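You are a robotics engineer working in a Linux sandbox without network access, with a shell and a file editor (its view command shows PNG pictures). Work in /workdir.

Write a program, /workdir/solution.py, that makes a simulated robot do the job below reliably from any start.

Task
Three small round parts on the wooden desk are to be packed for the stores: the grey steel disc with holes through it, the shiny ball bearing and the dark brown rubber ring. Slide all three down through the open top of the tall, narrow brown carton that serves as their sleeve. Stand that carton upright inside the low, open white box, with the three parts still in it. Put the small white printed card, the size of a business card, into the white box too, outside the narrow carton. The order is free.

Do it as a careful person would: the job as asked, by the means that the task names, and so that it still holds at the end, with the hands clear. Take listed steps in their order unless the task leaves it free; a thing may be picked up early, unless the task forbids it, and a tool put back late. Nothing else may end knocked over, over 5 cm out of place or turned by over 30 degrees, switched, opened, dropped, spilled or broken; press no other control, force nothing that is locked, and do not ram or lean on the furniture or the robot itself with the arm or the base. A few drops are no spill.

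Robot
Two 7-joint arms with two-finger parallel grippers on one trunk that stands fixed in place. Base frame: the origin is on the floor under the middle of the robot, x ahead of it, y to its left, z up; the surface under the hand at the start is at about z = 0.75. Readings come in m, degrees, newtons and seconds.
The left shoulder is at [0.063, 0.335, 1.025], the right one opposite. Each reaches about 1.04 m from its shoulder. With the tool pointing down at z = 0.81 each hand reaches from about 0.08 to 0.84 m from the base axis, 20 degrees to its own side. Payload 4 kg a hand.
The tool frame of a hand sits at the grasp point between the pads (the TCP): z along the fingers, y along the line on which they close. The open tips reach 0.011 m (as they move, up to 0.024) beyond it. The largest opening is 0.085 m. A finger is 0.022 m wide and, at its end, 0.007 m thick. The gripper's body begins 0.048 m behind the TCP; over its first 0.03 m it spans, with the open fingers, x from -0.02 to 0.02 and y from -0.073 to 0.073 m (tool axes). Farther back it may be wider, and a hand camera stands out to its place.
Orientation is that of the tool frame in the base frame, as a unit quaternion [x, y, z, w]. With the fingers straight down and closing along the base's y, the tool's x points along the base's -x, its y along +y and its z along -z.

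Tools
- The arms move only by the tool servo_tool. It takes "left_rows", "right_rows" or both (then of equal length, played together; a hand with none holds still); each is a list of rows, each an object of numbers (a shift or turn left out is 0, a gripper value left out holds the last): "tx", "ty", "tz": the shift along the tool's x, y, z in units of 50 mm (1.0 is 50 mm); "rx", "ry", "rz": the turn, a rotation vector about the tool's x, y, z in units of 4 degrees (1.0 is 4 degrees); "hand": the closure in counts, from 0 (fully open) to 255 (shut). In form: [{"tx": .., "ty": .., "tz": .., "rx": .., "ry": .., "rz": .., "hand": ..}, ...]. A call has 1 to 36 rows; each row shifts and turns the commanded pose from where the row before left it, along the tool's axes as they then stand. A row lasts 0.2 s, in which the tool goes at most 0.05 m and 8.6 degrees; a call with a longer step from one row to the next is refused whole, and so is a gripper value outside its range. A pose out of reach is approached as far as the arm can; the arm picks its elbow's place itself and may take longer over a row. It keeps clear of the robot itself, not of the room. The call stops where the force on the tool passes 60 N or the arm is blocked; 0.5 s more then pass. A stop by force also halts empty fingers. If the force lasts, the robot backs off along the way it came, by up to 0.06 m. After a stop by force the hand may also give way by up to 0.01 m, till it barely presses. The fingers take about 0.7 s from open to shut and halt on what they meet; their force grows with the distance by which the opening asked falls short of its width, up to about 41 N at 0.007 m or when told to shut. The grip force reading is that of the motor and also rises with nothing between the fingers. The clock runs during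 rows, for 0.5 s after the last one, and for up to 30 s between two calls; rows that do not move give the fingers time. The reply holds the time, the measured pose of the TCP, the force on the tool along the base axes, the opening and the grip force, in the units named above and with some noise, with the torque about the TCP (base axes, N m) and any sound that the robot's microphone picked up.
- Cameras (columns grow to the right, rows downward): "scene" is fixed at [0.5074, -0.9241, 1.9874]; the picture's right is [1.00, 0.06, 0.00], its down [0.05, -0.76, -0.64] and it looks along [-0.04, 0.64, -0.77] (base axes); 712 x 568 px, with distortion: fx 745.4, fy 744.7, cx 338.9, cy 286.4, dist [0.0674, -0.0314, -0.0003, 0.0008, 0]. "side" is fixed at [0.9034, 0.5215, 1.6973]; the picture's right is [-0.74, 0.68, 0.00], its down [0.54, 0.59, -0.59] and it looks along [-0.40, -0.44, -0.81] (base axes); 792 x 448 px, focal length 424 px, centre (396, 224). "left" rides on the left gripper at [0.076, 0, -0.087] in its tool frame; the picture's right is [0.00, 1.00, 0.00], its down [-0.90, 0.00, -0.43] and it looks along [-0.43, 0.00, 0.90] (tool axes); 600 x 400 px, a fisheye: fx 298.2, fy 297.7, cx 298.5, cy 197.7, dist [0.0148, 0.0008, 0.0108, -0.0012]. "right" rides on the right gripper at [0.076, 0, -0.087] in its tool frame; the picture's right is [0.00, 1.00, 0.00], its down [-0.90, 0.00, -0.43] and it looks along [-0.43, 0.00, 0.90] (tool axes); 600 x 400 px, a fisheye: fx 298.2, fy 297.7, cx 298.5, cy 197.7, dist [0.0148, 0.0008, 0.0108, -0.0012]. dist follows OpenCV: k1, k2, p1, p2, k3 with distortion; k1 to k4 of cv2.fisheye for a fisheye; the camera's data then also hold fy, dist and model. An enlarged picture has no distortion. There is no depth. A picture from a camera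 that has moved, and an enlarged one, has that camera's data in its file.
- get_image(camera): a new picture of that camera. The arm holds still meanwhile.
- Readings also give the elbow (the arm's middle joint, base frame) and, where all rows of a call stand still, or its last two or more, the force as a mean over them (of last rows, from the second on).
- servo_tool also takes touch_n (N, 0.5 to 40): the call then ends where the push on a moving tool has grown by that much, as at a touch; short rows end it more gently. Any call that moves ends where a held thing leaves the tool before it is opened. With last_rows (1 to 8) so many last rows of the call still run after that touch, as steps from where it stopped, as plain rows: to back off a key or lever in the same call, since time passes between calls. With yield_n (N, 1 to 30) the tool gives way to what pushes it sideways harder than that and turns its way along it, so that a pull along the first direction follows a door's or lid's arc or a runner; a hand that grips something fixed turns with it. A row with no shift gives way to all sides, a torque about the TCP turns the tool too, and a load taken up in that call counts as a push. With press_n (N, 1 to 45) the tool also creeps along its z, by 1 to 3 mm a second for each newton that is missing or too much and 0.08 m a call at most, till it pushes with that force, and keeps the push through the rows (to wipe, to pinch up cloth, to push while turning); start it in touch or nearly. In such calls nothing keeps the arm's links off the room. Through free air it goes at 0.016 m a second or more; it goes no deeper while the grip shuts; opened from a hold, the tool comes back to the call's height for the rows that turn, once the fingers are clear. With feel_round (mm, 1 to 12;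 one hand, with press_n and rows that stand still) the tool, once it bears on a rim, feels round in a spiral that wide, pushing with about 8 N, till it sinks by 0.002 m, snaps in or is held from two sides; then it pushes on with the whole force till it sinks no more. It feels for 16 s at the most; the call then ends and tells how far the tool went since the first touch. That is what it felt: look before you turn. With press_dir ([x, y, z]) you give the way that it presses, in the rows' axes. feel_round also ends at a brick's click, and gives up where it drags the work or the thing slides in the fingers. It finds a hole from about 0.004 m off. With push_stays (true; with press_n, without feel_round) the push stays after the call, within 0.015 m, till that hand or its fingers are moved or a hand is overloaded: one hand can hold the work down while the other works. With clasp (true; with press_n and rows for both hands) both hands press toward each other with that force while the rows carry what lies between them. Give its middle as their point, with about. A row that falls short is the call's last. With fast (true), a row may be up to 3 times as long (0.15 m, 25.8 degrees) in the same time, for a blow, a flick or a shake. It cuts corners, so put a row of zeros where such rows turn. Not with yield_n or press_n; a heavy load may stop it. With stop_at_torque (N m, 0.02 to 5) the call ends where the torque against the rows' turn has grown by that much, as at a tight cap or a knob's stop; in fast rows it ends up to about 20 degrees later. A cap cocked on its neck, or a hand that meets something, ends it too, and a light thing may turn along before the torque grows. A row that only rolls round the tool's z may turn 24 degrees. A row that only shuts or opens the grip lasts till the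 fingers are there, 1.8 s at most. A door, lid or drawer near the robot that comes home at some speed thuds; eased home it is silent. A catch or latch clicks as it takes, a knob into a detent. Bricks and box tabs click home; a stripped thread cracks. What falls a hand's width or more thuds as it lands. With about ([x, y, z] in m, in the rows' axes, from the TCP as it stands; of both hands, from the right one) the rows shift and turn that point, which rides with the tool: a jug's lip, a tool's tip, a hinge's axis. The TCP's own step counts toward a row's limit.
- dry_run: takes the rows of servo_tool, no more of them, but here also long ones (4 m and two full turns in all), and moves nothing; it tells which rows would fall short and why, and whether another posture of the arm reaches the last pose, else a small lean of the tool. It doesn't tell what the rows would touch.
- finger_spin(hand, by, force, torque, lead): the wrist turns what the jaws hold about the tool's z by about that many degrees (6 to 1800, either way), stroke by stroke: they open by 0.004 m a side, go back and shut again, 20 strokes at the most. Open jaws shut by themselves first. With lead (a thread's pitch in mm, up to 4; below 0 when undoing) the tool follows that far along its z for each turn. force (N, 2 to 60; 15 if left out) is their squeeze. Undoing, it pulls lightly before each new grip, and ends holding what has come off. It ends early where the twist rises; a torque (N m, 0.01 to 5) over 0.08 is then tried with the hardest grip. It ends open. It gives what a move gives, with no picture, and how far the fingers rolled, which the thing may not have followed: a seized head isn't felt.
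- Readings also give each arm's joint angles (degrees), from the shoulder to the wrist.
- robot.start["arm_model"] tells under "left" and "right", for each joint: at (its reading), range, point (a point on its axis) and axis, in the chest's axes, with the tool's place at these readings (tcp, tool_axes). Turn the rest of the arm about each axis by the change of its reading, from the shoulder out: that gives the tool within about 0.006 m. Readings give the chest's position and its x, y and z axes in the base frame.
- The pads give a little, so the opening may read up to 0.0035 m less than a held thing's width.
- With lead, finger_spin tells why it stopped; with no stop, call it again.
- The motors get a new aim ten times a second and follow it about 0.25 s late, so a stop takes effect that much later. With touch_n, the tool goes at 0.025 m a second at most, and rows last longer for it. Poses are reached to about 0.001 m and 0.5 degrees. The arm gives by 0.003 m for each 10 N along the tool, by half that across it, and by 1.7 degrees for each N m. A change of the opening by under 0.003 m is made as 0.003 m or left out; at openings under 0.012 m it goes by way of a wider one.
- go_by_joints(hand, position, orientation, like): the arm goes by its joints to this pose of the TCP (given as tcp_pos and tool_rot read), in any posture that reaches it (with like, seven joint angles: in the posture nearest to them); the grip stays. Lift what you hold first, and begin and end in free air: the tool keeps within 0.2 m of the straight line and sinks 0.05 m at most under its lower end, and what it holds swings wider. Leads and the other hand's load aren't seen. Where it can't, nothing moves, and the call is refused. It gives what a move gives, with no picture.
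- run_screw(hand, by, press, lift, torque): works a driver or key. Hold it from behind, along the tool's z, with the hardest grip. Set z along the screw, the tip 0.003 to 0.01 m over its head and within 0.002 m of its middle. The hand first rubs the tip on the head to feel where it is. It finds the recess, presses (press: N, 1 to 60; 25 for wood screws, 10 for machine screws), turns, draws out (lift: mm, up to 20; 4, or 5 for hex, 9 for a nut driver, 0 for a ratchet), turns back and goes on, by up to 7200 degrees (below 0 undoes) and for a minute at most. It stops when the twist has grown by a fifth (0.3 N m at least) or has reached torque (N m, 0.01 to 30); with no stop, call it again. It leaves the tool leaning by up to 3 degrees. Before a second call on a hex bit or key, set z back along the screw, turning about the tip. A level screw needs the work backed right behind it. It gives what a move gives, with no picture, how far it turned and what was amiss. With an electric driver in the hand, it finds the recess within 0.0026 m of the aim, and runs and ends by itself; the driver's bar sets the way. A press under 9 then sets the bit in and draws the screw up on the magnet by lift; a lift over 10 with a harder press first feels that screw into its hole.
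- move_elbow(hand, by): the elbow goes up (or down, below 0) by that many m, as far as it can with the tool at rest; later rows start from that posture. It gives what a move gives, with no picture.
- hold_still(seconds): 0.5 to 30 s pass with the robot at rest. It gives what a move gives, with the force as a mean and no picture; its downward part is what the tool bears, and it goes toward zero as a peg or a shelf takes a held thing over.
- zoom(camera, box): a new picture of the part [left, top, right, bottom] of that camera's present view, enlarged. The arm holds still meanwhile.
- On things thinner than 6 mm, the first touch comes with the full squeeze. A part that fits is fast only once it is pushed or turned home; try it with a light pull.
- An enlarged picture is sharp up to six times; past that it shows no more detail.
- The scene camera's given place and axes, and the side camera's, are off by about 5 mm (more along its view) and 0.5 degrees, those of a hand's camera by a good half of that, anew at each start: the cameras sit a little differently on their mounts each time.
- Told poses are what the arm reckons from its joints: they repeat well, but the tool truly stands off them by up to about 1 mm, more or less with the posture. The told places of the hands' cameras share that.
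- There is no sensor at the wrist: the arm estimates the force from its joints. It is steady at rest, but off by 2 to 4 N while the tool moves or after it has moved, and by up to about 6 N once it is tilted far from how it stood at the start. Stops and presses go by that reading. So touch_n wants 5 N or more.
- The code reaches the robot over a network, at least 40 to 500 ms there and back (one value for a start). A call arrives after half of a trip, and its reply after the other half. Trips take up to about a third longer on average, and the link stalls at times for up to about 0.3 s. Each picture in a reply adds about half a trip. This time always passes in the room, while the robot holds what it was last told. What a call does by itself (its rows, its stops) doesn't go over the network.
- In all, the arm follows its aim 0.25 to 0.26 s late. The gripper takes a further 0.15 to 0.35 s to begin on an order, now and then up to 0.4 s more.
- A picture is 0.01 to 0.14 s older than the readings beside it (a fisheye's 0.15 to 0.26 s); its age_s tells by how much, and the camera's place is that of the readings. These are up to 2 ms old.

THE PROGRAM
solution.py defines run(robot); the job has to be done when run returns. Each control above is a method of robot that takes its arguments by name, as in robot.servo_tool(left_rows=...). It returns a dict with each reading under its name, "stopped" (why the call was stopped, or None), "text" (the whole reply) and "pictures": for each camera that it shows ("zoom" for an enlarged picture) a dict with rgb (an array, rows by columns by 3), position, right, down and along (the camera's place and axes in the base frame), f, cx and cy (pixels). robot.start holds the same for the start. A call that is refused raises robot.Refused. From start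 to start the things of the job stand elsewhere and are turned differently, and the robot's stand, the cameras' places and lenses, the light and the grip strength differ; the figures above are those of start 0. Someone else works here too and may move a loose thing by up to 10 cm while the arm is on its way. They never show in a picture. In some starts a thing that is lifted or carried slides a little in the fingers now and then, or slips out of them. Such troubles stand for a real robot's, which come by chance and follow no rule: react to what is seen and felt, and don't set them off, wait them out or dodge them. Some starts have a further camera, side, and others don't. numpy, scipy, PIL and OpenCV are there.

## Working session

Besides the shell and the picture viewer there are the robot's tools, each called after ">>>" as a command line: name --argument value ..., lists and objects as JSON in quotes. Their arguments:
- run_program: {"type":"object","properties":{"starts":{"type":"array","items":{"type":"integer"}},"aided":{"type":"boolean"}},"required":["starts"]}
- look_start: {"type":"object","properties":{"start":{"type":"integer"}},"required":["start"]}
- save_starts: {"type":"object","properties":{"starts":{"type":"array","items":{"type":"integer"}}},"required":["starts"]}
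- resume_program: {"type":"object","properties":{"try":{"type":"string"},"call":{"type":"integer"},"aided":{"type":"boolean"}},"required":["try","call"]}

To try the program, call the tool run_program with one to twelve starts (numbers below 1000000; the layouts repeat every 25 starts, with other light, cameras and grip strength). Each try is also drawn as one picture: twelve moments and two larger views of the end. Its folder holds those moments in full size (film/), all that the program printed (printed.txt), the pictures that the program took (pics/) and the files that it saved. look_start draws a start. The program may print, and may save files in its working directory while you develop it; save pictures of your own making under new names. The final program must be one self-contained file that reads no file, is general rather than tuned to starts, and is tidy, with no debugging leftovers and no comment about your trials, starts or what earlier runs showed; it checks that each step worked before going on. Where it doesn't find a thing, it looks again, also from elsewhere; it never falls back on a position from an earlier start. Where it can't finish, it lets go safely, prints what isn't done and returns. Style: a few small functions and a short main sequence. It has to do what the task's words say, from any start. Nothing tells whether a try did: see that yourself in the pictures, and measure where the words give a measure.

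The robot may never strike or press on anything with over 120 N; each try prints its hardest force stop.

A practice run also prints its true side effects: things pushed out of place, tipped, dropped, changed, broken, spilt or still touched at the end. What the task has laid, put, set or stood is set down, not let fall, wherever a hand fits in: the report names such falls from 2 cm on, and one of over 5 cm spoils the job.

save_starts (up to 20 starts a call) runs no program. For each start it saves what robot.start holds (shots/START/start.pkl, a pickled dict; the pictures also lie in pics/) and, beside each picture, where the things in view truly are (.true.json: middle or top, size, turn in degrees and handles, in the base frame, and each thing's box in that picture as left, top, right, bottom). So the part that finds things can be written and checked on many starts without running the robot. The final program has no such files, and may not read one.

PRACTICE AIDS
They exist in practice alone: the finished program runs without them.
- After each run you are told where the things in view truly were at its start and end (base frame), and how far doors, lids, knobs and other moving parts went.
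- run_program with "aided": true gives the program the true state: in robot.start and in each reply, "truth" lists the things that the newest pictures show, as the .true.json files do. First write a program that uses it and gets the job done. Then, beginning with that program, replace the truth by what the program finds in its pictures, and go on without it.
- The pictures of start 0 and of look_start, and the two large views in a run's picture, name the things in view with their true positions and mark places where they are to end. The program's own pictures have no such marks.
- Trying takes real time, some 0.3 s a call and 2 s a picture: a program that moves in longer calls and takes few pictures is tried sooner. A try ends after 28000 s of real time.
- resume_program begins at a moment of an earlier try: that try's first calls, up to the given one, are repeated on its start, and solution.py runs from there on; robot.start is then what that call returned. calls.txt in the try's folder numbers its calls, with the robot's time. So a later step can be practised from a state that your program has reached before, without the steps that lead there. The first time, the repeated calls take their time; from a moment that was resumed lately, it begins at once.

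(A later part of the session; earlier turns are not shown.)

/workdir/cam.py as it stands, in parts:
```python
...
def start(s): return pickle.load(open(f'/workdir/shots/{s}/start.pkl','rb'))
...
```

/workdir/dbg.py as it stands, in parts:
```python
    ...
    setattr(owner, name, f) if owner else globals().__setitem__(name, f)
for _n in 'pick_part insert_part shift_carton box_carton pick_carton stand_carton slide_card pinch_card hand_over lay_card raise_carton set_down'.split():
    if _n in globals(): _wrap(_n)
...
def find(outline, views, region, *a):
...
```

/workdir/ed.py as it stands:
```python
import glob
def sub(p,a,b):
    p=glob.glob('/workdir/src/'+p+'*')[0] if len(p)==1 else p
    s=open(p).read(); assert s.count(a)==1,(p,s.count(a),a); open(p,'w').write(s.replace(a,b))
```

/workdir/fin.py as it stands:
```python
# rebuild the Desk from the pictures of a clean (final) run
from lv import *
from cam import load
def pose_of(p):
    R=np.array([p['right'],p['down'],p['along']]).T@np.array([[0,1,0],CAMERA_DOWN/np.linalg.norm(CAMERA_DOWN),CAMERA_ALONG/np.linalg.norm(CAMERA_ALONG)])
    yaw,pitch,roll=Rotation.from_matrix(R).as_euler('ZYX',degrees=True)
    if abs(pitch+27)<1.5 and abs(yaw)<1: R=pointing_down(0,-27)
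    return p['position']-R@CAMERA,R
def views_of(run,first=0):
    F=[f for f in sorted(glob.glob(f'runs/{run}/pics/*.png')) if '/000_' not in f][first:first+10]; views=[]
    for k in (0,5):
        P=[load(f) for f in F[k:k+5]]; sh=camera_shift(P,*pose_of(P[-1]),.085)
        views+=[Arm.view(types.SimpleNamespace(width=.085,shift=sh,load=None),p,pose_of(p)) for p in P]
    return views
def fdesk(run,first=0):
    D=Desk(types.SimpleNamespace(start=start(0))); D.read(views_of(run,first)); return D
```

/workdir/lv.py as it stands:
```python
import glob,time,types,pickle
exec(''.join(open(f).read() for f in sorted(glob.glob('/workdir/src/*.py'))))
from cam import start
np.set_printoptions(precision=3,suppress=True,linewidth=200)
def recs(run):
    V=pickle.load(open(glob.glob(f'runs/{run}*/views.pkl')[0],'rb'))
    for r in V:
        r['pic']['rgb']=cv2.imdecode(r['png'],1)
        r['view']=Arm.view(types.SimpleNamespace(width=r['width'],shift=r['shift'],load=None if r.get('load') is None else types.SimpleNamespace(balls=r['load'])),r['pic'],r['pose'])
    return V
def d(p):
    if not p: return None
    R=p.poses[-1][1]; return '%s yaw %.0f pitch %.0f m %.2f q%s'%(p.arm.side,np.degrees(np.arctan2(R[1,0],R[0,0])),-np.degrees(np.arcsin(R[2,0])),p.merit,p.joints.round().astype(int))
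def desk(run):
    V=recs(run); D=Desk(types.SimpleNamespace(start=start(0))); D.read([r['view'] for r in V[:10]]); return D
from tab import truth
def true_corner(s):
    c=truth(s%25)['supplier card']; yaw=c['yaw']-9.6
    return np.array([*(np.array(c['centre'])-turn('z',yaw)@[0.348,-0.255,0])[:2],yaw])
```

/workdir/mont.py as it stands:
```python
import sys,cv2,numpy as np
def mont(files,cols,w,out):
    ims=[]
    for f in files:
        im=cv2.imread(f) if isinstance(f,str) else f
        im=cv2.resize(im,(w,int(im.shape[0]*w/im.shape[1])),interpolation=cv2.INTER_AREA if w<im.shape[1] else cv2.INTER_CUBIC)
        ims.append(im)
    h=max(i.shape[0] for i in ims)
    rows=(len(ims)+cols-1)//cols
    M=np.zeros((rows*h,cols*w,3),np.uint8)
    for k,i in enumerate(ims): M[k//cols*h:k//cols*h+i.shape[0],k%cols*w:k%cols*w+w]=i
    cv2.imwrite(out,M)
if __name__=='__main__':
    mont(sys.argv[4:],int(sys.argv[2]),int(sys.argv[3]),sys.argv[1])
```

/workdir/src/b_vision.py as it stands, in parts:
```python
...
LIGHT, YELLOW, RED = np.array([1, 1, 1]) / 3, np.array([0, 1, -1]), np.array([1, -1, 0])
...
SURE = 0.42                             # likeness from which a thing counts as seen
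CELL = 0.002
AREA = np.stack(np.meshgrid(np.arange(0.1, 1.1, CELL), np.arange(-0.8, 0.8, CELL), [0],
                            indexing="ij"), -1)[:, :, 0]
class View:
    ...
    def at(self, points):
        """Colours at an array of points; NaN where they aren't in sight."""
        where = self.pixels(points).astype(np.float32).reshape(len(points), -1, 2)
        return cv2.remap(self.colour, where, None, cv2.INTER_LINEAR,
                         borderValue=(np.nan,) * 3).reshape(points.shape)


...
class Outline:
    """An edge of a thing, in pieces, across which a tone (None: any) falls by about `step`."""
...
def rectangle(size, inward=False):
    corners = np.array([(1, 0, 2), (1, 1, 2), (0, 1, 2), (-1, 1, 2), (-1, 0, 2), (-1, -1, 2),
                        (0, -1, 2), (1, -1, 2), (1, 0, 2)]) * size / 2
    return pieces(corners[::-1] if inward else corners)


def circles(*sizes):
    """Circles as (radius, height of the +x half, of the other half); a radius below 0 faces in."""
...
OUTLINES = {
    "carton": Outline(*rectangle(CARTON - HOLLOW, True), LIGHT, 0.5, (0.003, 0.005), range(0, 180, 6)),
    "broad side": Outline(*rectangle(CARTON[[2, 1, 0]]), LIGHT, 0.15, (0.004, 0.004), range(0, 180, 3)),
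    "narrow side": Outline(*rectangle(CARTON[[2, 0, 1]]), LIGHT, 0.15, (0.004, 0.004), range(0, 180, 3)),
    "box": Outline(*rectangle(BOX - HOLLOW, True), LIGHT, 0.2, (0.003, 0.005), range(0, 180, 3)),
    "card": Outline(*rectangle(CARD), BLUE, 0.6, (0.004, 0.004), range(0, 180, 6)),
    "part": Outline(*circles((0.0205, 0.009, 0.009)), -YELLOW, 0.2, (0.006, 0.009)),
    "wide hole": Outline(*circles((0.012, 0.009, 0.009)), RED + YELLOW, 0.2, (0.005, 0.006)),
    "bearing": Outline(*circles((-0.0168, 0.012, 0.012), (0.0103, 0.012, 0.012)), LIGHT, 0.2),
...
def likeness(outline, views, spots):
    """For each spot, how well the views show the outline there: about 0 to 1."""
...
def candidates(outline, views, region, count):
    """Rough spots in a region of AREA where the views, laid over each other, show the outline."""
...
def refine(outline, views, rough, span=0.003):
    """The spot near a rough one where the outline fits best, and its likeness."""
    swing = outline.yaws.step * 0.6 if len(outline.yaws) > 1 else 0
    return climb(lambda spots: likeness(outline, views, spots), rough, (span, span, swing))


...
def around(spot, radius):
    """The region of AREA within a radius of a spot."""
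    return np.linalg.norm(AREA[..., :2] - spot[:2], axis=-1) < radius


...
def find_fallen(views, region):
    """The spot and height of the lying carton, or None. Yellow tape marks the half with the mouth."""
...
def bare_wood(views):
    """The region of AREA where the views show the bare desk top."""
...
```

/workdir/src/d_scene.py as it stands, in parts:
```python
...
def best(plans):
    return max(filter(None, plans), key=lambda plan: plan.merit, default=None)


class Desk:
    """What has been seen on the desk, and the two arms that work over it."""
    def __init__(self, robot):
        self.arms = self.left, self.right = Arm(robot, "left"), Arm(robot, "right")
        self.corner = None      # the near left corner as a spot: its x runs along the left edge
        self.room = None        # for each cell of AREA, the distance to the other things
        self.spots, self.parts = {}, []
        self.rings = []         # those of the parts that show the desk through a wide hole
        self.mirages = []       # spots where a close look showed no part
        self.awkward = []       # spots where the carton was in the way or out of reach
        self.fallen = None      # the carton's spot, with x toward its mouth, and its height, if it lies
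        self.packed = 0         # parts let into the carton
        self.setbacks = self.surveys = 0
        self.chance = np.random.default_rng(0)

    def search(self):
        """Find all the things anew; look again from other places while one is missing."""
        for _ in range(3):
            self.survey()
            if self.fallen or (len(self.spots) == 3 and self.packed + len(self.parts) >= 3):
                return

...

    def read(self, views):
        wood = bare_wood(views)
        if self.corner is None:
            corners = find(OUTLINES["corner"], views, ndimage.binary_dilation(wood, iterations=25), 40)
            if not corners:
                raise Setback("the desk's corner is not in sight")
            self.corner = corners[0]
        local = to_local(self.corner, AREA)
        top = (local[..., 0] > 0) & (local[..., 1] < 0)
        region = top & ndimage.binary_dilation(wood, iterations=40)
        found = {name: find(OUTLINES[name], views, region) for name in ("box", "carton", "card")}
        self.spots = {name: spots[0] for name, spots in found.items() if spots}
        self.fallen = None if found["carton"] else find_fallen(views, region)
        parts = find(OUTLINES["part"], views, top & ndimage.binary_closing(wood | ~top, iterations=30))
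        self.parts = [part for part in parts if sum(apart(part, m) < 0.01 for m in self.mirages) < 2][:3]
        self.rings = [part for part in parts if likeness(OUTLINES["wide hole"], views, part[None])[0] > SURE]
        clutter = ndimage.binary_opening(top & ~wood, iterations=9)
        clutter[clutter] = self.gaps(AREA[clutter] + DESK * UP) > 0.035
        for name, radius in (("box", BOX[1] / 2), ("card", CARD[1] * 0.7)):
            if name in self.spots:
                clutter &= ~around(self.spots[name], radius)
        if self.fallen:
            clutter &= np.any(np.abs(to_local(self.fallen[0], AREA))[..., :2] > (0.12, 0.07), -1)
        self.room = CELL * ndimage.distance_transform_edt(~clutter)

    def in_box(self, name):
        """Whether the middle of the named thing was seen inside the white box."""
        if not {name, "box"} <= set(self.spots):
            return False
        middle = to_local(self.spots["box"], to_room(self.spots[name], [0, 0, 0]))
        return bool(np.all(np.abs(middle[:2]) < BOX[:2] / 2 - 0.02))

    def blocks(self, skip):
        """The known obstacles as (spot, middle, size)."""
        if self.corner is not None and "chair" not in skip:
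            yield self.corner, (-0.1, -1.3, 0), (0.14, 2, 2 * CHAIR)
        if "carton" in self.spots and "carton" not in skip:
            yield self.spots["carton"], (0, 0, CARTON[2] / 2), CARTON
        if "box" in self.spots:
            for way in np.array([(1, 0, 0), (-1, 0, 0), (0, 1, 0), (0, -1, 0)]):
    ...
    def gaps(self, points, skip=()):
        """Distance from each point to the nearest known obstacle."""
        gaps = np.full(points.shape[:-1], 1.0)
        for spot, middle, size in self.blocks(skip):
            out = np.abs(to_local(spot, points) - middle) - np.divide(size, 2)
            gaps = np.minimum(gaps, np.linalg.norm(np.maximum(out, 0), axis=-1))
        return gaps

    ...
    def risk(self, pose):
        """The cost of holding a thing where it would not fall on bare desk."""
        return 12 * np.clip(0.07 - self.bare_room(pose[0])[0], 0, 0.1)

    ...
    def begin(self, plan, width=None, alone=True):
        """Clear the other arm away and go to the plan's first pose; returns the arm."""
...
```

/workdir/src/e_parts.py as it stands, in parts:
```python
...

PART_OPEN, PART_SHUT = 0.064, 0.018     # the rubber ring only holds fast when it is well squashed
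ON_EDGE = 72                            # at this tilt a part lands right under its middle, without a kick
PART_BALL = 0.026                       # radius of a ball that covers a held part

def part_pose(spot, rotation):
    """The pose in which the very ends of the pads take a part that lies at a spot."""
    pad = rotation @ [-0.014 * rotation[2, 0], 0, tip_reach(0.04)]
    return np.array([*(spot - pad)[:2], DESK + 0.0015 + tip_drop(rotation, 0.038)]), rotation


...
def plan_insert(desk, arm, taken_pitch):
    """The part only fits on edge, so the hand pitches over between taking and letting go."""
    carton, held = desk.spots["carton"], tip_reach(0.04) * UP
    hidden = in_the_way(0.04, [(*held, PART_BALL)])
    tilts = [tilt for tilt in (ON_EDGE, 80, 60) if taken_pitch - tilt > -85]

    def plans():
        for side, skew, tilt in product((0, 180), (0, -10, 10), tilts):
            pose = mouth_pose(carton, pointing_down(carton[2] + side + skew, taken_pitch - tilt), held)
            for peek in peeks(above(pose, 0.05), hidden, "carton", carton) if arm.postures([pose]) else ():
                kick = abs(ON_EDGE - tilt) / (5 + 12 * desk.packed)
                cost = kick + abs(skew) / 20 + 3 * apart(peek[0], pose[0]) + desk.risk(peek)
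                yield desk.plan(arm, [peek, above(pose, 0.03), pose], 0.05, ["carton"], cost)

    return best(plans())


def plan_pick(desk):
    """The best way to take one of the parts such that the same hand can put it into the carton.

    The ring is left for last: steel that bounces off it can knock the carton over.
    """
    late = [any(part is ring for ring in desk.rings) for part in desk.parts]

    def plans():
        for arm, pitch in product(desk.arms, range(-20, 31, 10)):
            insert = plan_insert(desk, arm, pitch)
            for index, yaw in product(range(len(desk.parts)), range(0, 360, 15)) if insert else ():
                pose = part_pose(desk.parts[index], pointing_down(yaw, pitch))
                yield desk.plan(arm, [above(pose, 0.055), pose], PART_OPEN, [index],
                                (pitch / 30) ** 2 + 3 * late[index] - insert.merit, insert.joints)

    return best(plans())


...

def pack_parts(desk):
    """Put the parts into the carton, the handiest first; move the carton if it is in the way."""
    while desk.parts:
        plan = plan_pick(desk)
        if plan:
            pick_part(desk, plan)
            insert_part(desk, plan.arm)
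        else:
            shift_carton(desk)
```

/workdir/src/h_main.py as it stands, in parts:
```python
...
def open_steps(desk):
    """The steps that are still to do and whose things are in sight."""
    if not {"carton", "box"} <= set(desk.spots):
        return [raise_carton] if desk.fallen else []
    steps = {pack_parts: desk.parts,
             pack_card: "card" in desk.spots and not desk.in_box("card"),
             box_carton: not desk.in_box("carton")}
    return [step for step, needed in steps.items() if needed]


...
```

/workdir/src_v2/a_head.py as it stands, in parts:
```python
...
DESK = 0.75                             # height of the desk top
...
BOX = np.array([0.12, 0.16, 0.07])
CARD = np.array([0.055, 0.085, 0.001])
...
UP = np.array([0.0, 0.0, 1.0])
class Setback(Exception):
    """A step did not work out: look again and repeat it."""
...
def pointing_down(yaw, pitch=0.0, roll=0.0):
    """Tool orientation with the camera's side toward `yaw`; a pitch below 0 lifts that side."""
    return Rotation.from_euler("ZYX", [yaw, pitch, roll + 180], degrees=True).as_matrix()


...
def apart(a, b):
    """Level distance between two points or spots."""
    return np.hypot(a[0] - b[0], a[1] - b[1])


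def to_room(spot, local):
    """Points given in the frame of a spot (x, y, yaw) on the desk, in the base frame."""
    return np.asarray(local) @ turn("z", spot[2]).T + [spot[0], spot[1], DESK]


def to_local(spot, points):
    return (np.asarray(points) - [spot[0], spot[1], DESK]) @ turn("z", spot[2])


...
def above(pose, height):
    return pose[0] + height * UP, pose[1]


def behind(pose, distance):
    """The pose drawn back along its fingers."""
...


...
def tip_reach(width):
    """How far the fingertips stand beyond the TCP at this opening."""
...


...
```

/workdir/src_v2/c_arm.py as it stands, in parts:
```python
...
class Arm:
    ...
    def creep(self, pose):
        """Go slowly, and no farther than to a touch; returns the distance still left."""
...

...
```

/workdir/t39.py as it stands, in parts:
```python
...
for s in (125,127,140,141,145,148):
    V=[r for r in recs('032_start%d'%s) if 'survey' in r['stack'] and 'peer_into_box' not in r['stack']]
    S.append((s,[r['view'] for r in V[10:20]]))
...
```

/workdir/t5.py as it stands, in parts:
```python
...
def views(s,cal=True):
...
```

>>> run_program --starts '[2016,2021,1010,141,2019,168]' --aided true

```text
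start 2016: the program ran to its end; ended at 698 s after 516 calls; force stops 0; side effects: none; picture: runs/034_start2016/film.png
truly, at the start (base frame, m): threading die middle [0.471, 0.126, 0.757], turned 40.0 degrees; narrow carton middle [0.633, 0.056, 0.835], turned 76.0 degrees; ball bearing middle [0.56, -0.04, 0.756], turned 164.0 degrees; oil seal middle [0.586, -0.262, 0.754], turned 43.0 degrees; small white box top [0.432, -0.129, 0.754], turned -176.0 degrees; supplier card middle [0.743, 0.235, 0.75], turned 6.0 degrees; small white box middle [0.432, -0.129, 0.785], turned -176.0 degrees
truly, at the end (base frame, m): threading die middle [0.471, 0.126, 0.757], turned 40.0 degrees; narrow carton middle [0.633, 0.056, 0.835], turned 76.0 degrees; ball bearing middle [0.56, -0.04, 0.756], turned 164.0 degrees; oil seal middle [0.586, -0.262, 0.754], turned 15.0 degrees; small white box top [0.432, -0.129, 0.754], turned -176.0 degrees; supplier card middle [0.743, 0.235, 0.75], turned 6.0 degrees; small white box middle [0.432, -0.129, 0.785], turned -176.0 degrees; desk chair seat middle [0.395, -0.265, 0.599], turned to -0.0 degrees (shut -170.0, open 170.0); hub drawing middle [0.899, -0.507, 0.75], its own corners [[0.958, -0.65, 0.75], [1.053, -0.497, 0.75], [0.84, -0.365, 0.751], [0.746, -0.518, 0.75]], 100% lying open; sketch pad middle [1.002, -0.318, 0.753], turned -95.0 degrees
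truly, parts that move: desk chair seat turns from -170 (shut) to 170 (open) degrees: -0 at the start, -0 to -0 on the way, -0 at the end
{25: '.s...s', 31: '.ss..s', 18: 's.....', -1: 'sXX...', 0: '.ss...'}

start 2021: the program ran to its end; ended at 935 s after 514 calls; force stops 0; side effects: none; picture: runs/034_start2021/film.png
truly, at the start (base frame, m): threading die middle [0.591, 0.064, 0.757], turned -113.0 degrees; narrow carton middle [0.473, 0.16, 0.835], turned -179.0 degrees; ball bearing middle [0.696, 0.093, 0.756], turned -131.0 degrees; oil seal middle [0.715, -0.242, 0.754], turned -83.0 degrees; small white box top [0.554, -0.198, 0.754], turned -89.0 degrees; supplier card middle [0.725, 0.236, 0.75], turned 12.0 degrees; small white box middle [0.554, -0.198, 0.785], turned -89.0 degrees
truly, at the end (base frame, m): threading die middle [0.591, 0.064, 0.757], turned -113.0 degrees; narrow carton middle [0.473, 0.16, 0.835], turned -179.0 degrees; ball bearing middle [0.696, 0.093, 0.756], turned -131.0 degrees; oil seal middle [0.714, -0.242, 0.754], turned -105.0 degrees; small white box top [0.554, -0.198, 0.754], turned -89.0 degrees; supplier card middle [0.725, 0.236, 0.75], turned 12.0 degrees; small white box middle [0.554, -0.198, 0.785], turned -89.0 degrees; sketch pad middle [1.041, -0.286, 0.753], turned -89.0 degrees; hub drawing middle [0.959, -0.485, 0.75], its own corners [[1.033, -0.621, 0.75], [1.111, -0.458, 0.75], [0.885, -0.35, 0.751], [0.808, -0.513, 0.75]], 100% lying open; desk chair seat middle [0.432, -0.298, 0.599], turned to -0.0 degrees (shut -170.0, open 170.0); parts catalogue middle [1.028, -0.07, 0.791], turned -90.0 degrees; parts catalogue middle [1.029, -0.068, 0.762], turned -88.0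 degrees; pencil middle [1.06, -0.365, 0.76], turned 6.0 degrees; small mug middle [0.83, 0.159, 0.793], turned -18.0 degrees
truly, parts that move: desk chair seat turns from -170 (shut) to 170 (open) degrees: -0 at the start, -0 to -0 on the way, -0 at the end
{-1: '......', 0: '......', 25: '....ss', 31: '...s..', 18: '..s.s.'}

start 1010: the program crashed; ended at 0 s after 0 calls; force stops 0; side effects: none; picture: runs/034_start1010/film.png
truly, at the start (base frame, m): threading die middle [0.452, -0.075, 0.757], turned -11.0 degrees; narrow carton middle [0.538, -0.038, 0.835], turned -147.0 degrees; ball bearing middle [0.484, -0.202, 0.756], turned -50.0 degrees; oil seal middle [0.764, 0.001, 0.754], turned 138.0 degrees; small white box top [0.77, -0.171, 0.754], turned -151.0 degrees; supplier card middle [0.754, 0.213, 0.75], turned 9.0 degrees; small white box middle [0.77, -0.171, 0.785], turned -151.0 degrees
truly, at the end (base frame, m): threading die middle [0.452, -0.075, 0.757], turned -11.0 degrees; narrow carton middle [0.538, -0.038, 0.835], turned -147.0 degrees; ball bearing middle [0.484, -0.202, 0.756], turned -50.0 degrees; oil seal middle [0.764, 0.001, 0.754], turned 138.0 degrees; small white box top [0.77, -0.171, 0.754], turned -151.0 degrees; supplier card middle [0.754, 0.213, 0.75], turned 9.0 degrees; small white box middle [0.77, -0.171, 0.785], turned -151.0 degrees
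Traceback (most recent call last):
  File "solution.py", line 1326, in run
    arm=desk.begin(plan,.064); R=plan.poses[0][1]; res={}
  File "solution.py", line 776, in begin
    raise Setback("no safe way was found for the next move")
<run_path>.Setback: no safe way was found for the next move

start 141: the program ran to its end; ended at 657 s after 515 calls; force stops 0; side effects: none; picture: runs/034_start141/film.png
truly, at the start (base frame, m): threading die middle [0.471, 0.126, 0.757], turned 40.0 degrees; narrow carton middle [0.633, 0.056, 0.835], turned 76.0 degrees; ball bearing middle [0.56, -0.04, 0.756], turned 164.0 degrees; oil seal middle [0.586, -0.262, 0.754], turned 43.0 degrees; small white box top [0.432, -0.129, 0.754], turned -176.0 degrees; supplier card middle [0.743, 0.236, 0.75], turned 6.0 degrees; small white box middle [0.432, -0.129, 0.785], turned -176.0 degrees
truly, at the end (base frame, m): threading die middle [0.471, 0.126, 0.757], turned 40.0 degrees; narrow carton middle [0.633, 0.056, 0.835], turned 76.0 degrees; ball bearing middle [0.56, -0.04, 0.756], turned 164.0 degrees; oil seal middle [0.586, -0.262, 0.754], turned -43.0 degrees; small white box top [0.432, -0.129, 0.754], turned -176.0 degrees; supplier card middle [0.743, 0.236, 0.75], turned 6.0 degrees; small white box middle [0.432, -0.129, 0.785], turned -176.0 degrees; desk chair seat middle [0.395, -0.264, 0.599], turned to -0.0 degrees (shut -170.0, open 170.0); hub drawing middle [0.899, -0.507, 0.75], its own corners [[0.959, -0.649, 0.75], [1.053, -0.496, 0.75], [0.841, -0.365, 0.751], [0.746, -0.518, 0.75]], 100% lying open; sketch pad middle [1.002, -0.318, 0.753], turned -95.0 degrees
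truly, parts that move: desk chair seat turns from -170 (shut) to 170 (open) degrees: -0 at the start, -0 to -0 on the way, -0 at the end
{-1: '.X....', 25: '......', 31: '......', 0: '.s....', 18: 'ssss.s'}

start 2019: the program crashed; ended at 0 s after 0 calls; force stops 0; side effects: none; picture: runs/034_start2019/film.png
truly, at the start (base frame, m): threading die middle [0.679, 0.004, 0.757], turned 72.0 degrees; narrow carton middle [0.796, 0.038, 0.835], turned -120.0 degrees; ball bearing middle [0.566, -0.061, 0.756], turned -131.0 degrees; oil seal middle [0.806, -0.113, 0.754], turned -12.0 degrees; small white box top [0.601, -0.239, 0.754], turned -26.0 degrees; supplier card middle [0.776, 0.263, 0.75], turned 10.0 degrees; small white box middle [0.601, -0.239, 0.785], turned -26.0 degrees
truly, at the end (base frame, m): threading die middle [0.679, 0.004, 0.757], turned 72.0 degrees; narrow carton middle [0.796, 0.038, 0.835], turned -120.0 degrees; ball bearing middle [0.566, -0.061, 0.756], turned -131.0 degrees; oil seal middle [0.806, -0.113, 0.754], turned -12.0 degrees; small white box top [0.601, -0.239, 0.754], turned -26.0 degrees; supplier card middle [0.776, 0.263, 0.75], turned 10.0 degrees; small white box middle [0.601, -0.239, 0.785], turned -26.0 degrees
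Traceback (most recent call last):
  File "solution.py", line 1326, in run
    arm=desk.begin(plan,.064); R=plan.poses[0][1]; res={}
  File "solution.py", line 776, in begin
    raise Setback("no safe way was found for the next move")
<run_path>.Setback: no safe way was found for the next move

start 168: the program ran to its end; ended at 713 s after 515 calls; force stops 0; side effects: none; picture: runs/034_start168/film.png
truly, at the start (base frame, m): threading die middle [0.494, 0.053, 0.757], turned 74.0 degrees; narrow carton middle [0.712, 0.075, 0.835], turned 126.0 degrees; ball bearing middle [0.531, -0.013, 0.756], turned 113.0 degrees; oil seal middle [0.759, -0.168, 0.754], turned -27.0 degrees; small white box top [0.503, -0.177, 0.754], turned 4.0 degrees; supplier card middle [0.765, 0.186, 0.75], turned 6.0 degrees; small white box middle [0.503, -0.177, 0.785], turned 4.0 degrees
truly, at the end (base frame, m): threading die middle [0.494, 0.053, 0.757], turned 74.0 degrees; narrow carton middle [0.712, 0.075, 0.835], turned 126.0 degrees; ball bearing middle [0.531, -0.013, 0.756], turned 113.0 degrees; oil seal middle [0.759, -0.169, 0.754], turned -60.0 degrees; small white box top [0.503, -0.177, 0.754], turned 4.0 degrees; supplier card middle [0.765, 0.186, 0.75], turned 6.0 degrees; small white box middle [0.503, -0.177, 0.785], turned 4.0 degrees; parts catalogue middle [1.03, -0.154, 0.791], turned -97.0 degrees; parts catalogue middle [1.032, -0.152, 0.762], turned -95.0 degrees; small mug middle [0.861, 0.097, 0.793], turned -24.0 degrees; sketch pad middle [1.018, -0.37, 0.753], turned -95.0 degrees; tyre size booklet middle [1.06, 0.05, 0.773], turned 84.0 degrees; price list middle [1.062, 0.046, 0.758], turned 83.0 degrees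; pencil middle [1.027, -0.451, 0.76], turned 0.0 degrees; hub drawing middle [0.913, -0.558, 0.75], its own corners [[0.97, -0.701, 0.75], [1.066, -0.549, 0.75], [0.855, -0.415, 0.751], [0.759, -0.567, 0.75]], 100% lying open; desk chair seat middle [0.411, -0.31, 0.599], turned to -0.0 degrees (shut -170.0, open 170.0)
truly, parts that move: desk chair seat turns from -170 (shut) to 170 (open) degrees: -0 at the start, -0 to -0 on the way, -0 at the end
{-1: 'X.....', 25: '......', 0: '......', 31: '......', 18: '......'}
```

```bash
cd /workdir && sort -k2,2n runs/034_start2016/log.txt | cut -c1-100; grep " 18 " runs/034_start141/log.txt; grep -h LOST runs/034_start1*/log.txt
```

```text
0 -1 left 4.0 w 8.0 35N [  5.8 -17.9  27. ] [  6.2 -18.3  28.2] 4 
1 -1 left 4.9 w 7.2 35N [  6.  -17.7  27.8] [ 11.6 -23.9  52.5] 0 LOST 0.010
2 -1 left 4.4 w 6.8 33N [  9.5 -18.4  29.4] [ 13.6 -22.3  51. ] 0 LOST 0.010
3 -1 left 4.4 w 8.4 35N [  6.6 -17.1  27.7] [  6.5 -18.   28.1] 0 
4 -1 left 3.9 w 8.8 35N [  5.2 -18.1  27.2] [  5.4 -17.9  26.7] 4 
5 -1 left 1.0 w 12.0 34N [ -0.2 -15.5  23.8] [ -0.8 -15.6  24.3] 1 
0 0 left 1.0 w 22.4 34N [ 3.1 -0.2 21.9] [ 2.8 -0.3 22. ] 0 
1 0 left 0.3 w 22.4 34N [ 1.5 -0.4 22. ] [ 3.4 -0.6 23.8] 4 
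2 0 left 1.0 w 22.4 34N [ 2.9 -0.6 23.3] [ 4.1 -0.3 26.5] 5 
3 0 left 1.3 w 22.4 35N [ 1.8 -1.1 23. ] [ 2.4 -0.5 22.7] 0 
4 0 left 1.6 w 22.4 35N [ 2.4 -1.1 22.4] [ 2.5 -0.1 22.6] 0 
5 0 left 1.3 w 23.2 35N [ 2.7 -0.9 23.8] [ 2.7 -0.8 24.6] 0 
0 18 left 0.7 w 24.4 21N [ 2.4 -0.4 23.8] [ 3.7 -0.4 26.3] 3 
1 18 left 1.1 w 24.4 21N [ 3.7 -0.6 23.8] [ 3.2 -0.4 23.8] 0 
2 18 left 0.3 w 24.0 22N [ 3. -1. 23.] [ 2.8 -0.8 23.5] 0 
3 18 left 1.1 w 24.0 21N [ 3.4 -1.  23.5] [ 3.  -0.8 23.3] 0 
4 18 left 1.8 w 24.0 22N [ 1.9 -0.9 24.1] [ 2.6 -0.7 24.7] 0 
5 18 left 1.5 w 24.0 21N [ 3.7 -0.9 23.4] [ 3.6 -0.4 24.4] 0 
0 25 left 0.3 w 27.6 11N [ 1.4  0.1 22.6] [ 1.4 -0.6 22.4] 0 
1 25 left 0.9 w 27.6 11N [ 0.3 -1.1 22. ] [ 0.7 -0.6 25.2] 3 
2 25 left 2.3 w 27.2 11N [ 2.8 -0.8 21.6] [ 2.3 -0.2 21.8] 1 
3 25 left 0.9 w 27.6 10N [ 2.6 -0.7 23.5] [ 2.7 -0.9 23.5] 0 
4 25 left 0.2 w 28.4 11N [ 1.6 -0.8 22.6] [ 2.5 -0.8 22.5] 0 
5 25 left 1.2 w 27.6 10N [ 2.9 -0.6 23.9] [ 3.8 -0.5 27.8] 5 
0 31 left 0.4 w 32.4 4N [ 2.  -0.3 22.1] [ 1.8 -0.6 22.3] 0 
1 31 left 0.5 w 32.4 4N [ 3.1 -0.7 23.4] [ 3.2 -1.1 26.8] 1 
2 31 left 2.1 w 32.4 4N [ 1.  -0.6 21.8] [ 2.4 -0.2 25.9] 0 
3 31 left 0.6 w 32.4 5N [ 3.3 -0.6 21.8] [ 2.5 -0.6 21.5] 0 
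4 31 left 1.3 w 32.4 4N [ 1.9 -0.2 23.4] [ 1.4 -0.2 23.1] 0 
5 31 left 1.2 w 32.0 5N [ 3.2 -0.1 22.5] [ 3.4 -0.6 26.3] 0 
0 18 left 1.0 w 26.4 18N [ 2.1 -0.6 24.9] [ 2.9 -0.6 27.3] 3 
1 18 left 0.5 w 25.5 20N [ 2.5 -0.9 22.6] [ 2.2 -0.5 24.2] 2 
2 18 left 1.8 w 25.5 20N [ 2.1 -0.6 23.7] [ 3.  -0.1 27.9] 6 
3 18 left 1.7 w 25.5 20N [ 1.8 -0.2 24.3] [ 2.5 -0.1 27.3] 1 
4 18 left 1.7 w 25.5 19N [ 1.8 -0.6 23.7] [ 2.  -0.7 24. ] 0 
5 18 left 2.7 w 26.1 18N [ 1.4 -0.9 25.7] [ 2.1 -0.4 28.3] 6 
1 -1 left 4.7 w 7.5 22N [  8.6 -17.7  28.4] [37.9  4.  47.5] 0 LOST 0.036
0 -1 left 3.2 w 0.0 35N [  9.  -21.1  31.3] [ 13.3 -21.2  51.8] 0 LOST 0.009
```

```bash
cd /workdir && for d in runs/027*; do echo $d; head -10 $d/printed.txt; done | cut -c1-80; grep -h -B1 "> insert_part" runs/033*/log.txt runs/030*/log.txt | grep -o "oil seal.*" | sed 's/.*tool//' | tr '\n' ' '
```

```text
runs/027_start29
0 33 33.6/4N z21.0 t0 | 32.8/5N z22.5 t0 | 33.6/4N z20.6 t0
0 28 LOST | 29.2/8N z22.0 t0 | 29.6/8N z21.7 t0
0 24 26.4/14N z21.8 t0 | 26.4/13N z22.4 t0 | 26.4/14N z22.0 t0
0 20 24.0/22N z22.2 t0 | 24.4/22N z21.7 t0 | 24.4/22N z22.3 t0
0 15 22.0/39N z23.0 t0 | 22.4/39N z23.1 t0 | 22.0/39N z22.4 t0
1.5 33 33.6/3N z23.5 t0 | 33.6/4N z25.3 t0 | 32.8/5N z23.2 t0
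1.5 28 29.6/8N z23.3 t0 | 29.2/8N z23.3 t0 | 29.6/7N z22.7 t0
1.5 24 26.0/14N z23.9 t0 | 26.4/14N z23.7 t1 | 26.4/13N z23.1 t0
1.5 20 24.0/23N z25.0 t0 | 24.0/22N z21.9 t0 | 24.0/23N z20.9 t0
1.5 15 22.4/39N z21.1 t0 | 22.4/39N z22.5 t0 | 22.4/38N z22.1 t0
runs/027_start54
0 33 LOST | 33.8/3N z20.6 t0 | 33.8/3N z20.5 t0
0 28 29.5/6N z20.7 t0 | 28.1/0N z29.5 t0 | 29.5/6N z21.0 t0
0 24 26.6/11N z21.6 t0 | 26.6/11N z22.7 t0 | 26.6/10N z21.3 t0
0 20 24.8/16N z20.6 t0 | 24.8/16N z23.3 t0 | 24.8/17N z21.4 t0
0 15 24.1/21N z23.2 t1 | 23.8/21N z22.2 t0 | 24.1/20N z20.8 t0
1.5 33 33.1/3N z20.4 t0 | 33.8/3N z20.1 t0 | 32.4/4N z22.5 t0
1.5 28 29.5/6N z23.9 t0 | 29.9/6N z26.2 t1 | 29.9/6N z24.3 t1
1.5 24 26.6/11N z24.2 t0 | 26.6/11N z24.5 t0 | 26.6/11N z23.5 t0
1.5 20 24.8/16N z23.9 t0 | 24.8/16N z21.0 t0 | 24.8/16N z21.0 t0
1.5 15 24.1/20N z21.7 t0 | 24.1/21N z22.0 t0 | 23.8/21N z21.9 t0
 [ 1.2 -0.9 22.5]  [ 6.1  0.2 23.5]  [ 3.8  0.2 23. ]  [ 2.3 -0.7 24.2]  [-0.4 -0.4 20.5]  [ 2.7  0.5 21.9]  [ 3.   3.1 24.5]  [ 3.5  0.1 22.8]  [ 6.4 -1.2 25.2]  [ 1.2 -0.3 21. ]  [ 2.8 -0.8 22.4]  [ 9.2 -0.2 25.9]  [ 2.1 -0.4 23.1]  [ 2.5  0.2 23.2]  [ 5.8  0.3 22.8]  [ 4.9  0.1 24.5]  [ 3.1 -0.2 23.3]  [ 3.3  0.4 24. ]  [ 4.3  0.1 23.5]  [ 4.4  0.5 24.3]  [ 1.9  0.7 22.2]  [-2.3  0.2 23.7]  [ 4.3 -0.9 22.4]  [ 4.3 -1.6 24.9]  [ 1.4  0.5 22.6]  [ 2.9 -0.8 23.6] 
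```

```bash
cd /workdir && cat > t40.py <<'E'
from fin import *
from mont import mont
A=[r for r in recs('033_start172') if 'survey' in r['stack'] and 'peer_into_box' not in r['stack']]
ims=[]
for r in A[10:20]:
    v=r['view']; ims.append(np.nan_to_num(np.exp(v.at(AREA[244:304,506:566]+(DESK+.0215)*UP))-15).clip(0,255).astype(np.uint8)[::-1,::-1,::-1])
mont(ims,5,240,'v/a.jpg')
P,N=circles((0.0205,0,0))
O=Outline(P[...,[0,2,1]]+.0205*UP,N[...,[0,2,1]],-YELLOW,.2,(.005,.009),range(0,180,15))
O2=replace(O,tone=-LIGHT)
O3=Outline(*rectangle(np.array([.04,.012,.025])),-YELLOW,.2,(.004,.012),range(0,180,15))
for k in (10,20,30,40):
    V=[r['view'] for r in A[k:k+10]]
    for o in (O,O2,O3):
        f=sorted([refine(o,V,c) for c in candidates(o,V,around(np.array([.65,0.05]),.3),12)],key=lambda x:-x[1])[:3]
        print(k,*['%s %.2f'%x for x in f])
E
python3 t40.py
```

```text
10 [  0.71    0.042 152.438] 0.46 [ 0.664  0.309 85.5  ] 0.41 [  0.854   0.176 125.625] 0.32
10 [ 0.663  0.298 40.781] 0.66 [  0.872   0.146 152.156] 0.51 [  0.443  -0.139 158.531] 0.48
10 [ 0.662  0.307 78.375] 0.56 [  0.855   0.174 123.375] 0.42 [ 0.71   0.048 10.406] 0.35
20 [ 0.663  0.308 69.094] 0.43 [ 0.935  0.045 66.469] 0.29 [ 0.723  0.046 80.625] 0.27
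20 [ 0.662  0.298 51.469] 0.61 [  0.872   0.145 137.438] 0.58 [  0.448  -0.031 129.281] 0.46
20 [ 0.664  0.309 71.906] 0.52 [  0.862   0.171 145.5  ] 0.45 [ 0.717  0.053 90.281] 0.36
30 [  0.711   0.046 147.562] 0.45 [ 0.661  0.304 32.438] 0.29 [  0.853   0.171 129.094] 0.27
30 [ 0.667  0.293 14.812] 0.68 [  0.877   0.145 149.906] 0.57 [  0.443  -0.061 133.406] 0.48
30 [ 0.662  0.307 68.812] 0.54 [  0.857   0.172 135.   ] 0.44 [ 0.719  0.055 86.625] 0.35
40 [  0.652   0.276 102.562] 0.40 [  0.853   0.176 126.   ] 0.30 [ 0.935  0.05  65.906] 0.24
40 [ 0.651  0.266 52.031] 0.70 [  0.868   0.146 121.312] 0.48 [  0.876   0.146 152.438] 0.48
40 [ 0.65   0.273 69.656] 0.61 [  0.854   0.175 121.781] 0.41 [ 0.432  0.241 66.562] 0.22
```

View /workdir/v/a.jpg

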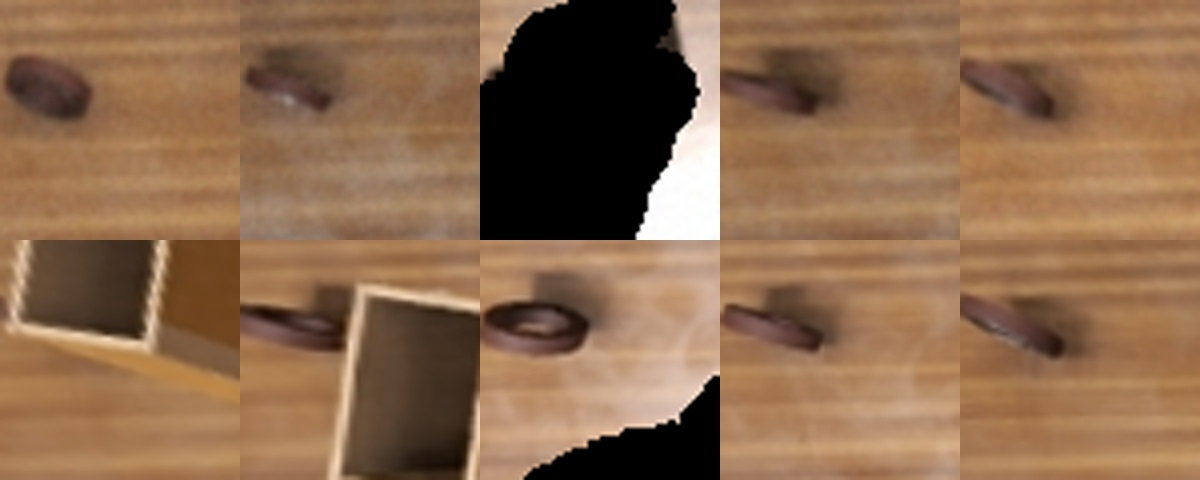

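```bash
cd /workdir && python3 - <<'E'
from ed import sub
sub('b','''    "wide hole": Outline(''','''    "part on edge": Outline(*rectangle([0.04, 0.012, 0.025]), -YELLOW, 0.15, (0.004, 0.012), range(0, 180, 15)),
    "wide hole": Outline(''')
sub('d','''        self.mirages = [] ''','''        self.on_edge = []       # spots of parts that stand on their edges
        self.mirages = [] ''')
s=open('src/d_scene.py').read()
a=s.index('    def read(self, views):'); b=s.index('    def in_box(')
s=s[:a]+'''    def read(self, views):
        """Note the things of the job, and the room that the others leave."""
        wood = bare_wood(views)
        top = self.desk_top(views, wood)
        region = top & ndimage.binary_dilation(wood, iterations=40)
        found = {name: find(OUTLINES[name], views, region) for name in ("box", "carton", "card")}
        self.spots = {name: spots[0] for name, spots in found.items() if spots}
        self.fallen = None if found["carton"] else find_fallen(views, region)
        self.parts = self.find_parts("part", views, top & ndimage.binary_closing(wood | ~top, iterations=30))
        self.rings = [part for part in self.parts if likeness(OUTLINES["wide hole"], views, part[None]) > SURE]
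        self.map_clutter(top & ~wood)
        missing = self.packed + len(self.parts) < 3
        self.on_edge = self.find_parts("part on edge", views, region & (self.room > 0.04)) if missing else []

    def desk_top(self, views, wood):
        """The region of AREA that the desk covers."""
        if self.corner is None:
            corners = find(OUTLINES["corner"], views, ndimage.binary_dilation(wood, iterations=25), 40)
            if not corners:
                raise Setback("the desk's corner is not in sight")
            self.corner = corners[0]
        local = to_local(self.corner, AREA)
        return (local[..., 0] > 0) & (local[..., 1] < 0)

    def find_parts(self, name, views, region):
        return [spot for spot in find(OUTLINES[name], views, region)
                if sum(apart(spot, mirage) < 0.01 for mirage in self.mirages) < 2][:3]

    def map_clutter(self, covered):
        clutter = ndimage.binary_opening(covered, iterations=9)
        clutter[clutter] = self.gaps(AREA[clutter] + DESK * UP) > 0.035
        for name, radius in (("box", BOX[1] / 2), ("card", CARD[1] * 0.7)):
            if name in self.spots:
                clutter &= ~around(self.spots[name], radius)
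        if self.fallen:
            clutter &= np.any(np.abs(to_local(self.fallen[0], AREA))[..., :2] > (0.12, 0.07), -1)
        self.room = CELL * ndimage.distance_transform_edt(~clutter)

'''+s[b:]
s=s.replace('if self.fallen or (len(self.spots)','if self.fallen or self.on_edge or (len(self.spots)').replace('# spots where a close look showed no part','# spots that seemed to hold a part, but did not')
open('src/d_scene.py','w').write(s)
sub('e','''PART_OPEN, PART_SHUT = 0.064, 0.018     # the rubber ring only holds fast when it is well squashed
ON_EDGE = 72                            # at this tilt a part lands right under its middle, without a kick
''','''PART_OPEN, PART_SHUT = 0.064, 0.022     # the rubber ring only holds fast when it is well squashed
TILT = 70                               # so tilted, a part lands on the corner right under its middle
''')
sub('e','(ON_EDGE, 80, 60) if taken_pitch - tilt > -85','(TILT - 10, TILT, TILT + 10) if taken_pitch - tilt > -85')
sub('e','abs(ON_EDGE - tilt)','abs(tilt - TILT)')
sub('e','DESK + 0.0015 + tip_drop','DESK + tip_drop')
sub('e','''    late = [any(part is ring for ring in desk.rings) for part in desk.parts]
''','''    rubber = [any(part is ring for ring in desk.rings) for part in desk.parts]
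    ready = [index for index, ring in enumerate(rubber) if not ring or all(rubber) or desk.awkward]
''')
sub('e','product(range(len(desk.parts)), range(0, 360, 15))','product(ready, range(0, 360, 15))')
sub('e','''                yield desk.plan(arm, [above(pose, 0.055), pose], PART_OPEN, [index],
                                (pitch / 30) ** 2 + 3 * late[index] - insert.merit, insert.joints)
''','''                cost = 3 + (pitch / 20) ** 2 if rubber[index] else (pitch / 30) ** 2
                yield desk.plan(arm, [above(pose, 0.055), pose], PART_OPEN, [index],
                                cost - insert.merit, insert.joints)
''')
sub('e','''def pack_parts(desk):''','''def flatten_part(desk):
    """Push over a part that has come to rest on its edge."""
    spot = desk.on_edge[0]
    desk.mirages.append(spot)

    def plans():
        for arm, side, yaw, pitch in product(desk.arms, (1, -1), range(0, 360, 90), (0, -20, 20)):
            rotation = pointing_down(spot[2] + yaw, pitch)
            tips = to_room(spot, [(0, -0.04 * side, 0.028), (0, 0.005 * side, 0.028)])
            poses = [behind((tip, rotation), tip_reach(0.016)) for tip in tips]
            yield desk.plan(arm, poses, 0.016, cost=desk.risk(poses[1]))

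    plan = best(plans())
    desk.begin(plan, 0.016).creep(plan.poses[1])


def pack_parts(desk):''')
sub('h','''    steps = {pack_parts''','''    if desk.on_edge:
        return [flatten_part]
    steps = {pack_parts''')
sub('dbg.py','raise_carton set_down','raise_carton flatten_part set_down')
E
cat > t41.py <<'E'
from fin import *
for f in sorted(glob.glob('runs/03[03]*/views.pkl'))[::2]:
    V=[r['view'] for r in recs(f.split('/')[1])[:10]]; D=Desk(types.SimpleNamespace(start=start(0))); D.packed=-1; D.read(V); print(f[5:18],len(D.parts),len(D.rings),D.on_edge)
A=[r for r in recs('033_start172') if 'survey' in r['stack'] and 'peer_into_box' not in r['stack']]
for k in (10,20,30,40):
    D=Desk(types.SimpleNamespace(start=start(0))); D.read([r['view'] for r in A[k:k+10]]); print(A[k]['call'],D.on_edge)
E
python3 t41.py; bash mk.sh; sed -n 71,73p runs/033_start172/calls.txt
```

```text
030_start1001 3 1 [array([ 0.583,  0.068, -6.188]), array([ 0.609, -0.099, 43.875]), array([  0.758,   0.038, 157.125])]
030_start1005 3 1 [array([ 0.611, -0.199, 89.438]), array([ 0.524, -0.369, 48.469]), array([ 0.569, -0.272, 86.344])]
030_start1012 3 1 [array([  0.416,   0.152, 132.844])]
030_start1014 3 1 [array([  0.586,   0.091, 138.188]), array([ 0.706, -0.319,  5.906])]
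030_start1016 3 1 [array([  0.588,  -0.261, 178.5  ]), array([  0.47 ,   0.12 , 146.812])]
030_start1021 3 1 [array([0.592, 0.054, 1.688])]
033_start150/ 3 1 [array([ 0.521, -0.328, 85.688]), array([ 0.41 ,  0.248, 43.219]), array([ 0.553, -0.26 , 83.719])]
033_start153/ 3 1 [array([ 0.61 , -0.15 , 49.781]), array([  0.809,   0.12 , 104.531]), array([ 0.589, -0.229, 60.281])]
033_start156/ 3 1 [array([ 0.669, -0.001, 88.875])]
033_start160/ 3 1 [array([  0.775,  -0.08 , 177.656]), array([ 0.455, -0.071, -2.25 ]), array([ 0.688, -0.128, 76.688])]
033_start168/ 3 1 [array([  0.492,   0.054, -15.188]), array([  0.76 ,  -0.158, 109.219])]
033_start2016 3 1 [array([  0.583,  -0.26 , 173.438]), array([ 0.472,  0.12 , 32.812])]
88 [array([ 0.662,  0.307, 78.375]), array([ 0.55 , -0.298, 77.906]), array([0.711, 0.048, 1.969])]
122 [array([ 0.664,  0.309, 73.594]), array([  0.692,  -0.266, 149.625]), array([ 0.717,  0.053, 90.281])]
156 [array([ 0.662,  0.307, 68.812]), array([ 0.552, -0.298, 72.562]), array([  0.694,  -0.268, 141.188])]
364 [array([ 0.65 ,  0.273, 69.656]), array([ 0.549, -0.297, 78.75 ])]
71 166.8 s servo_tool
72 170.6 s go_by_joints
73 174.0 s go_by_joints
```

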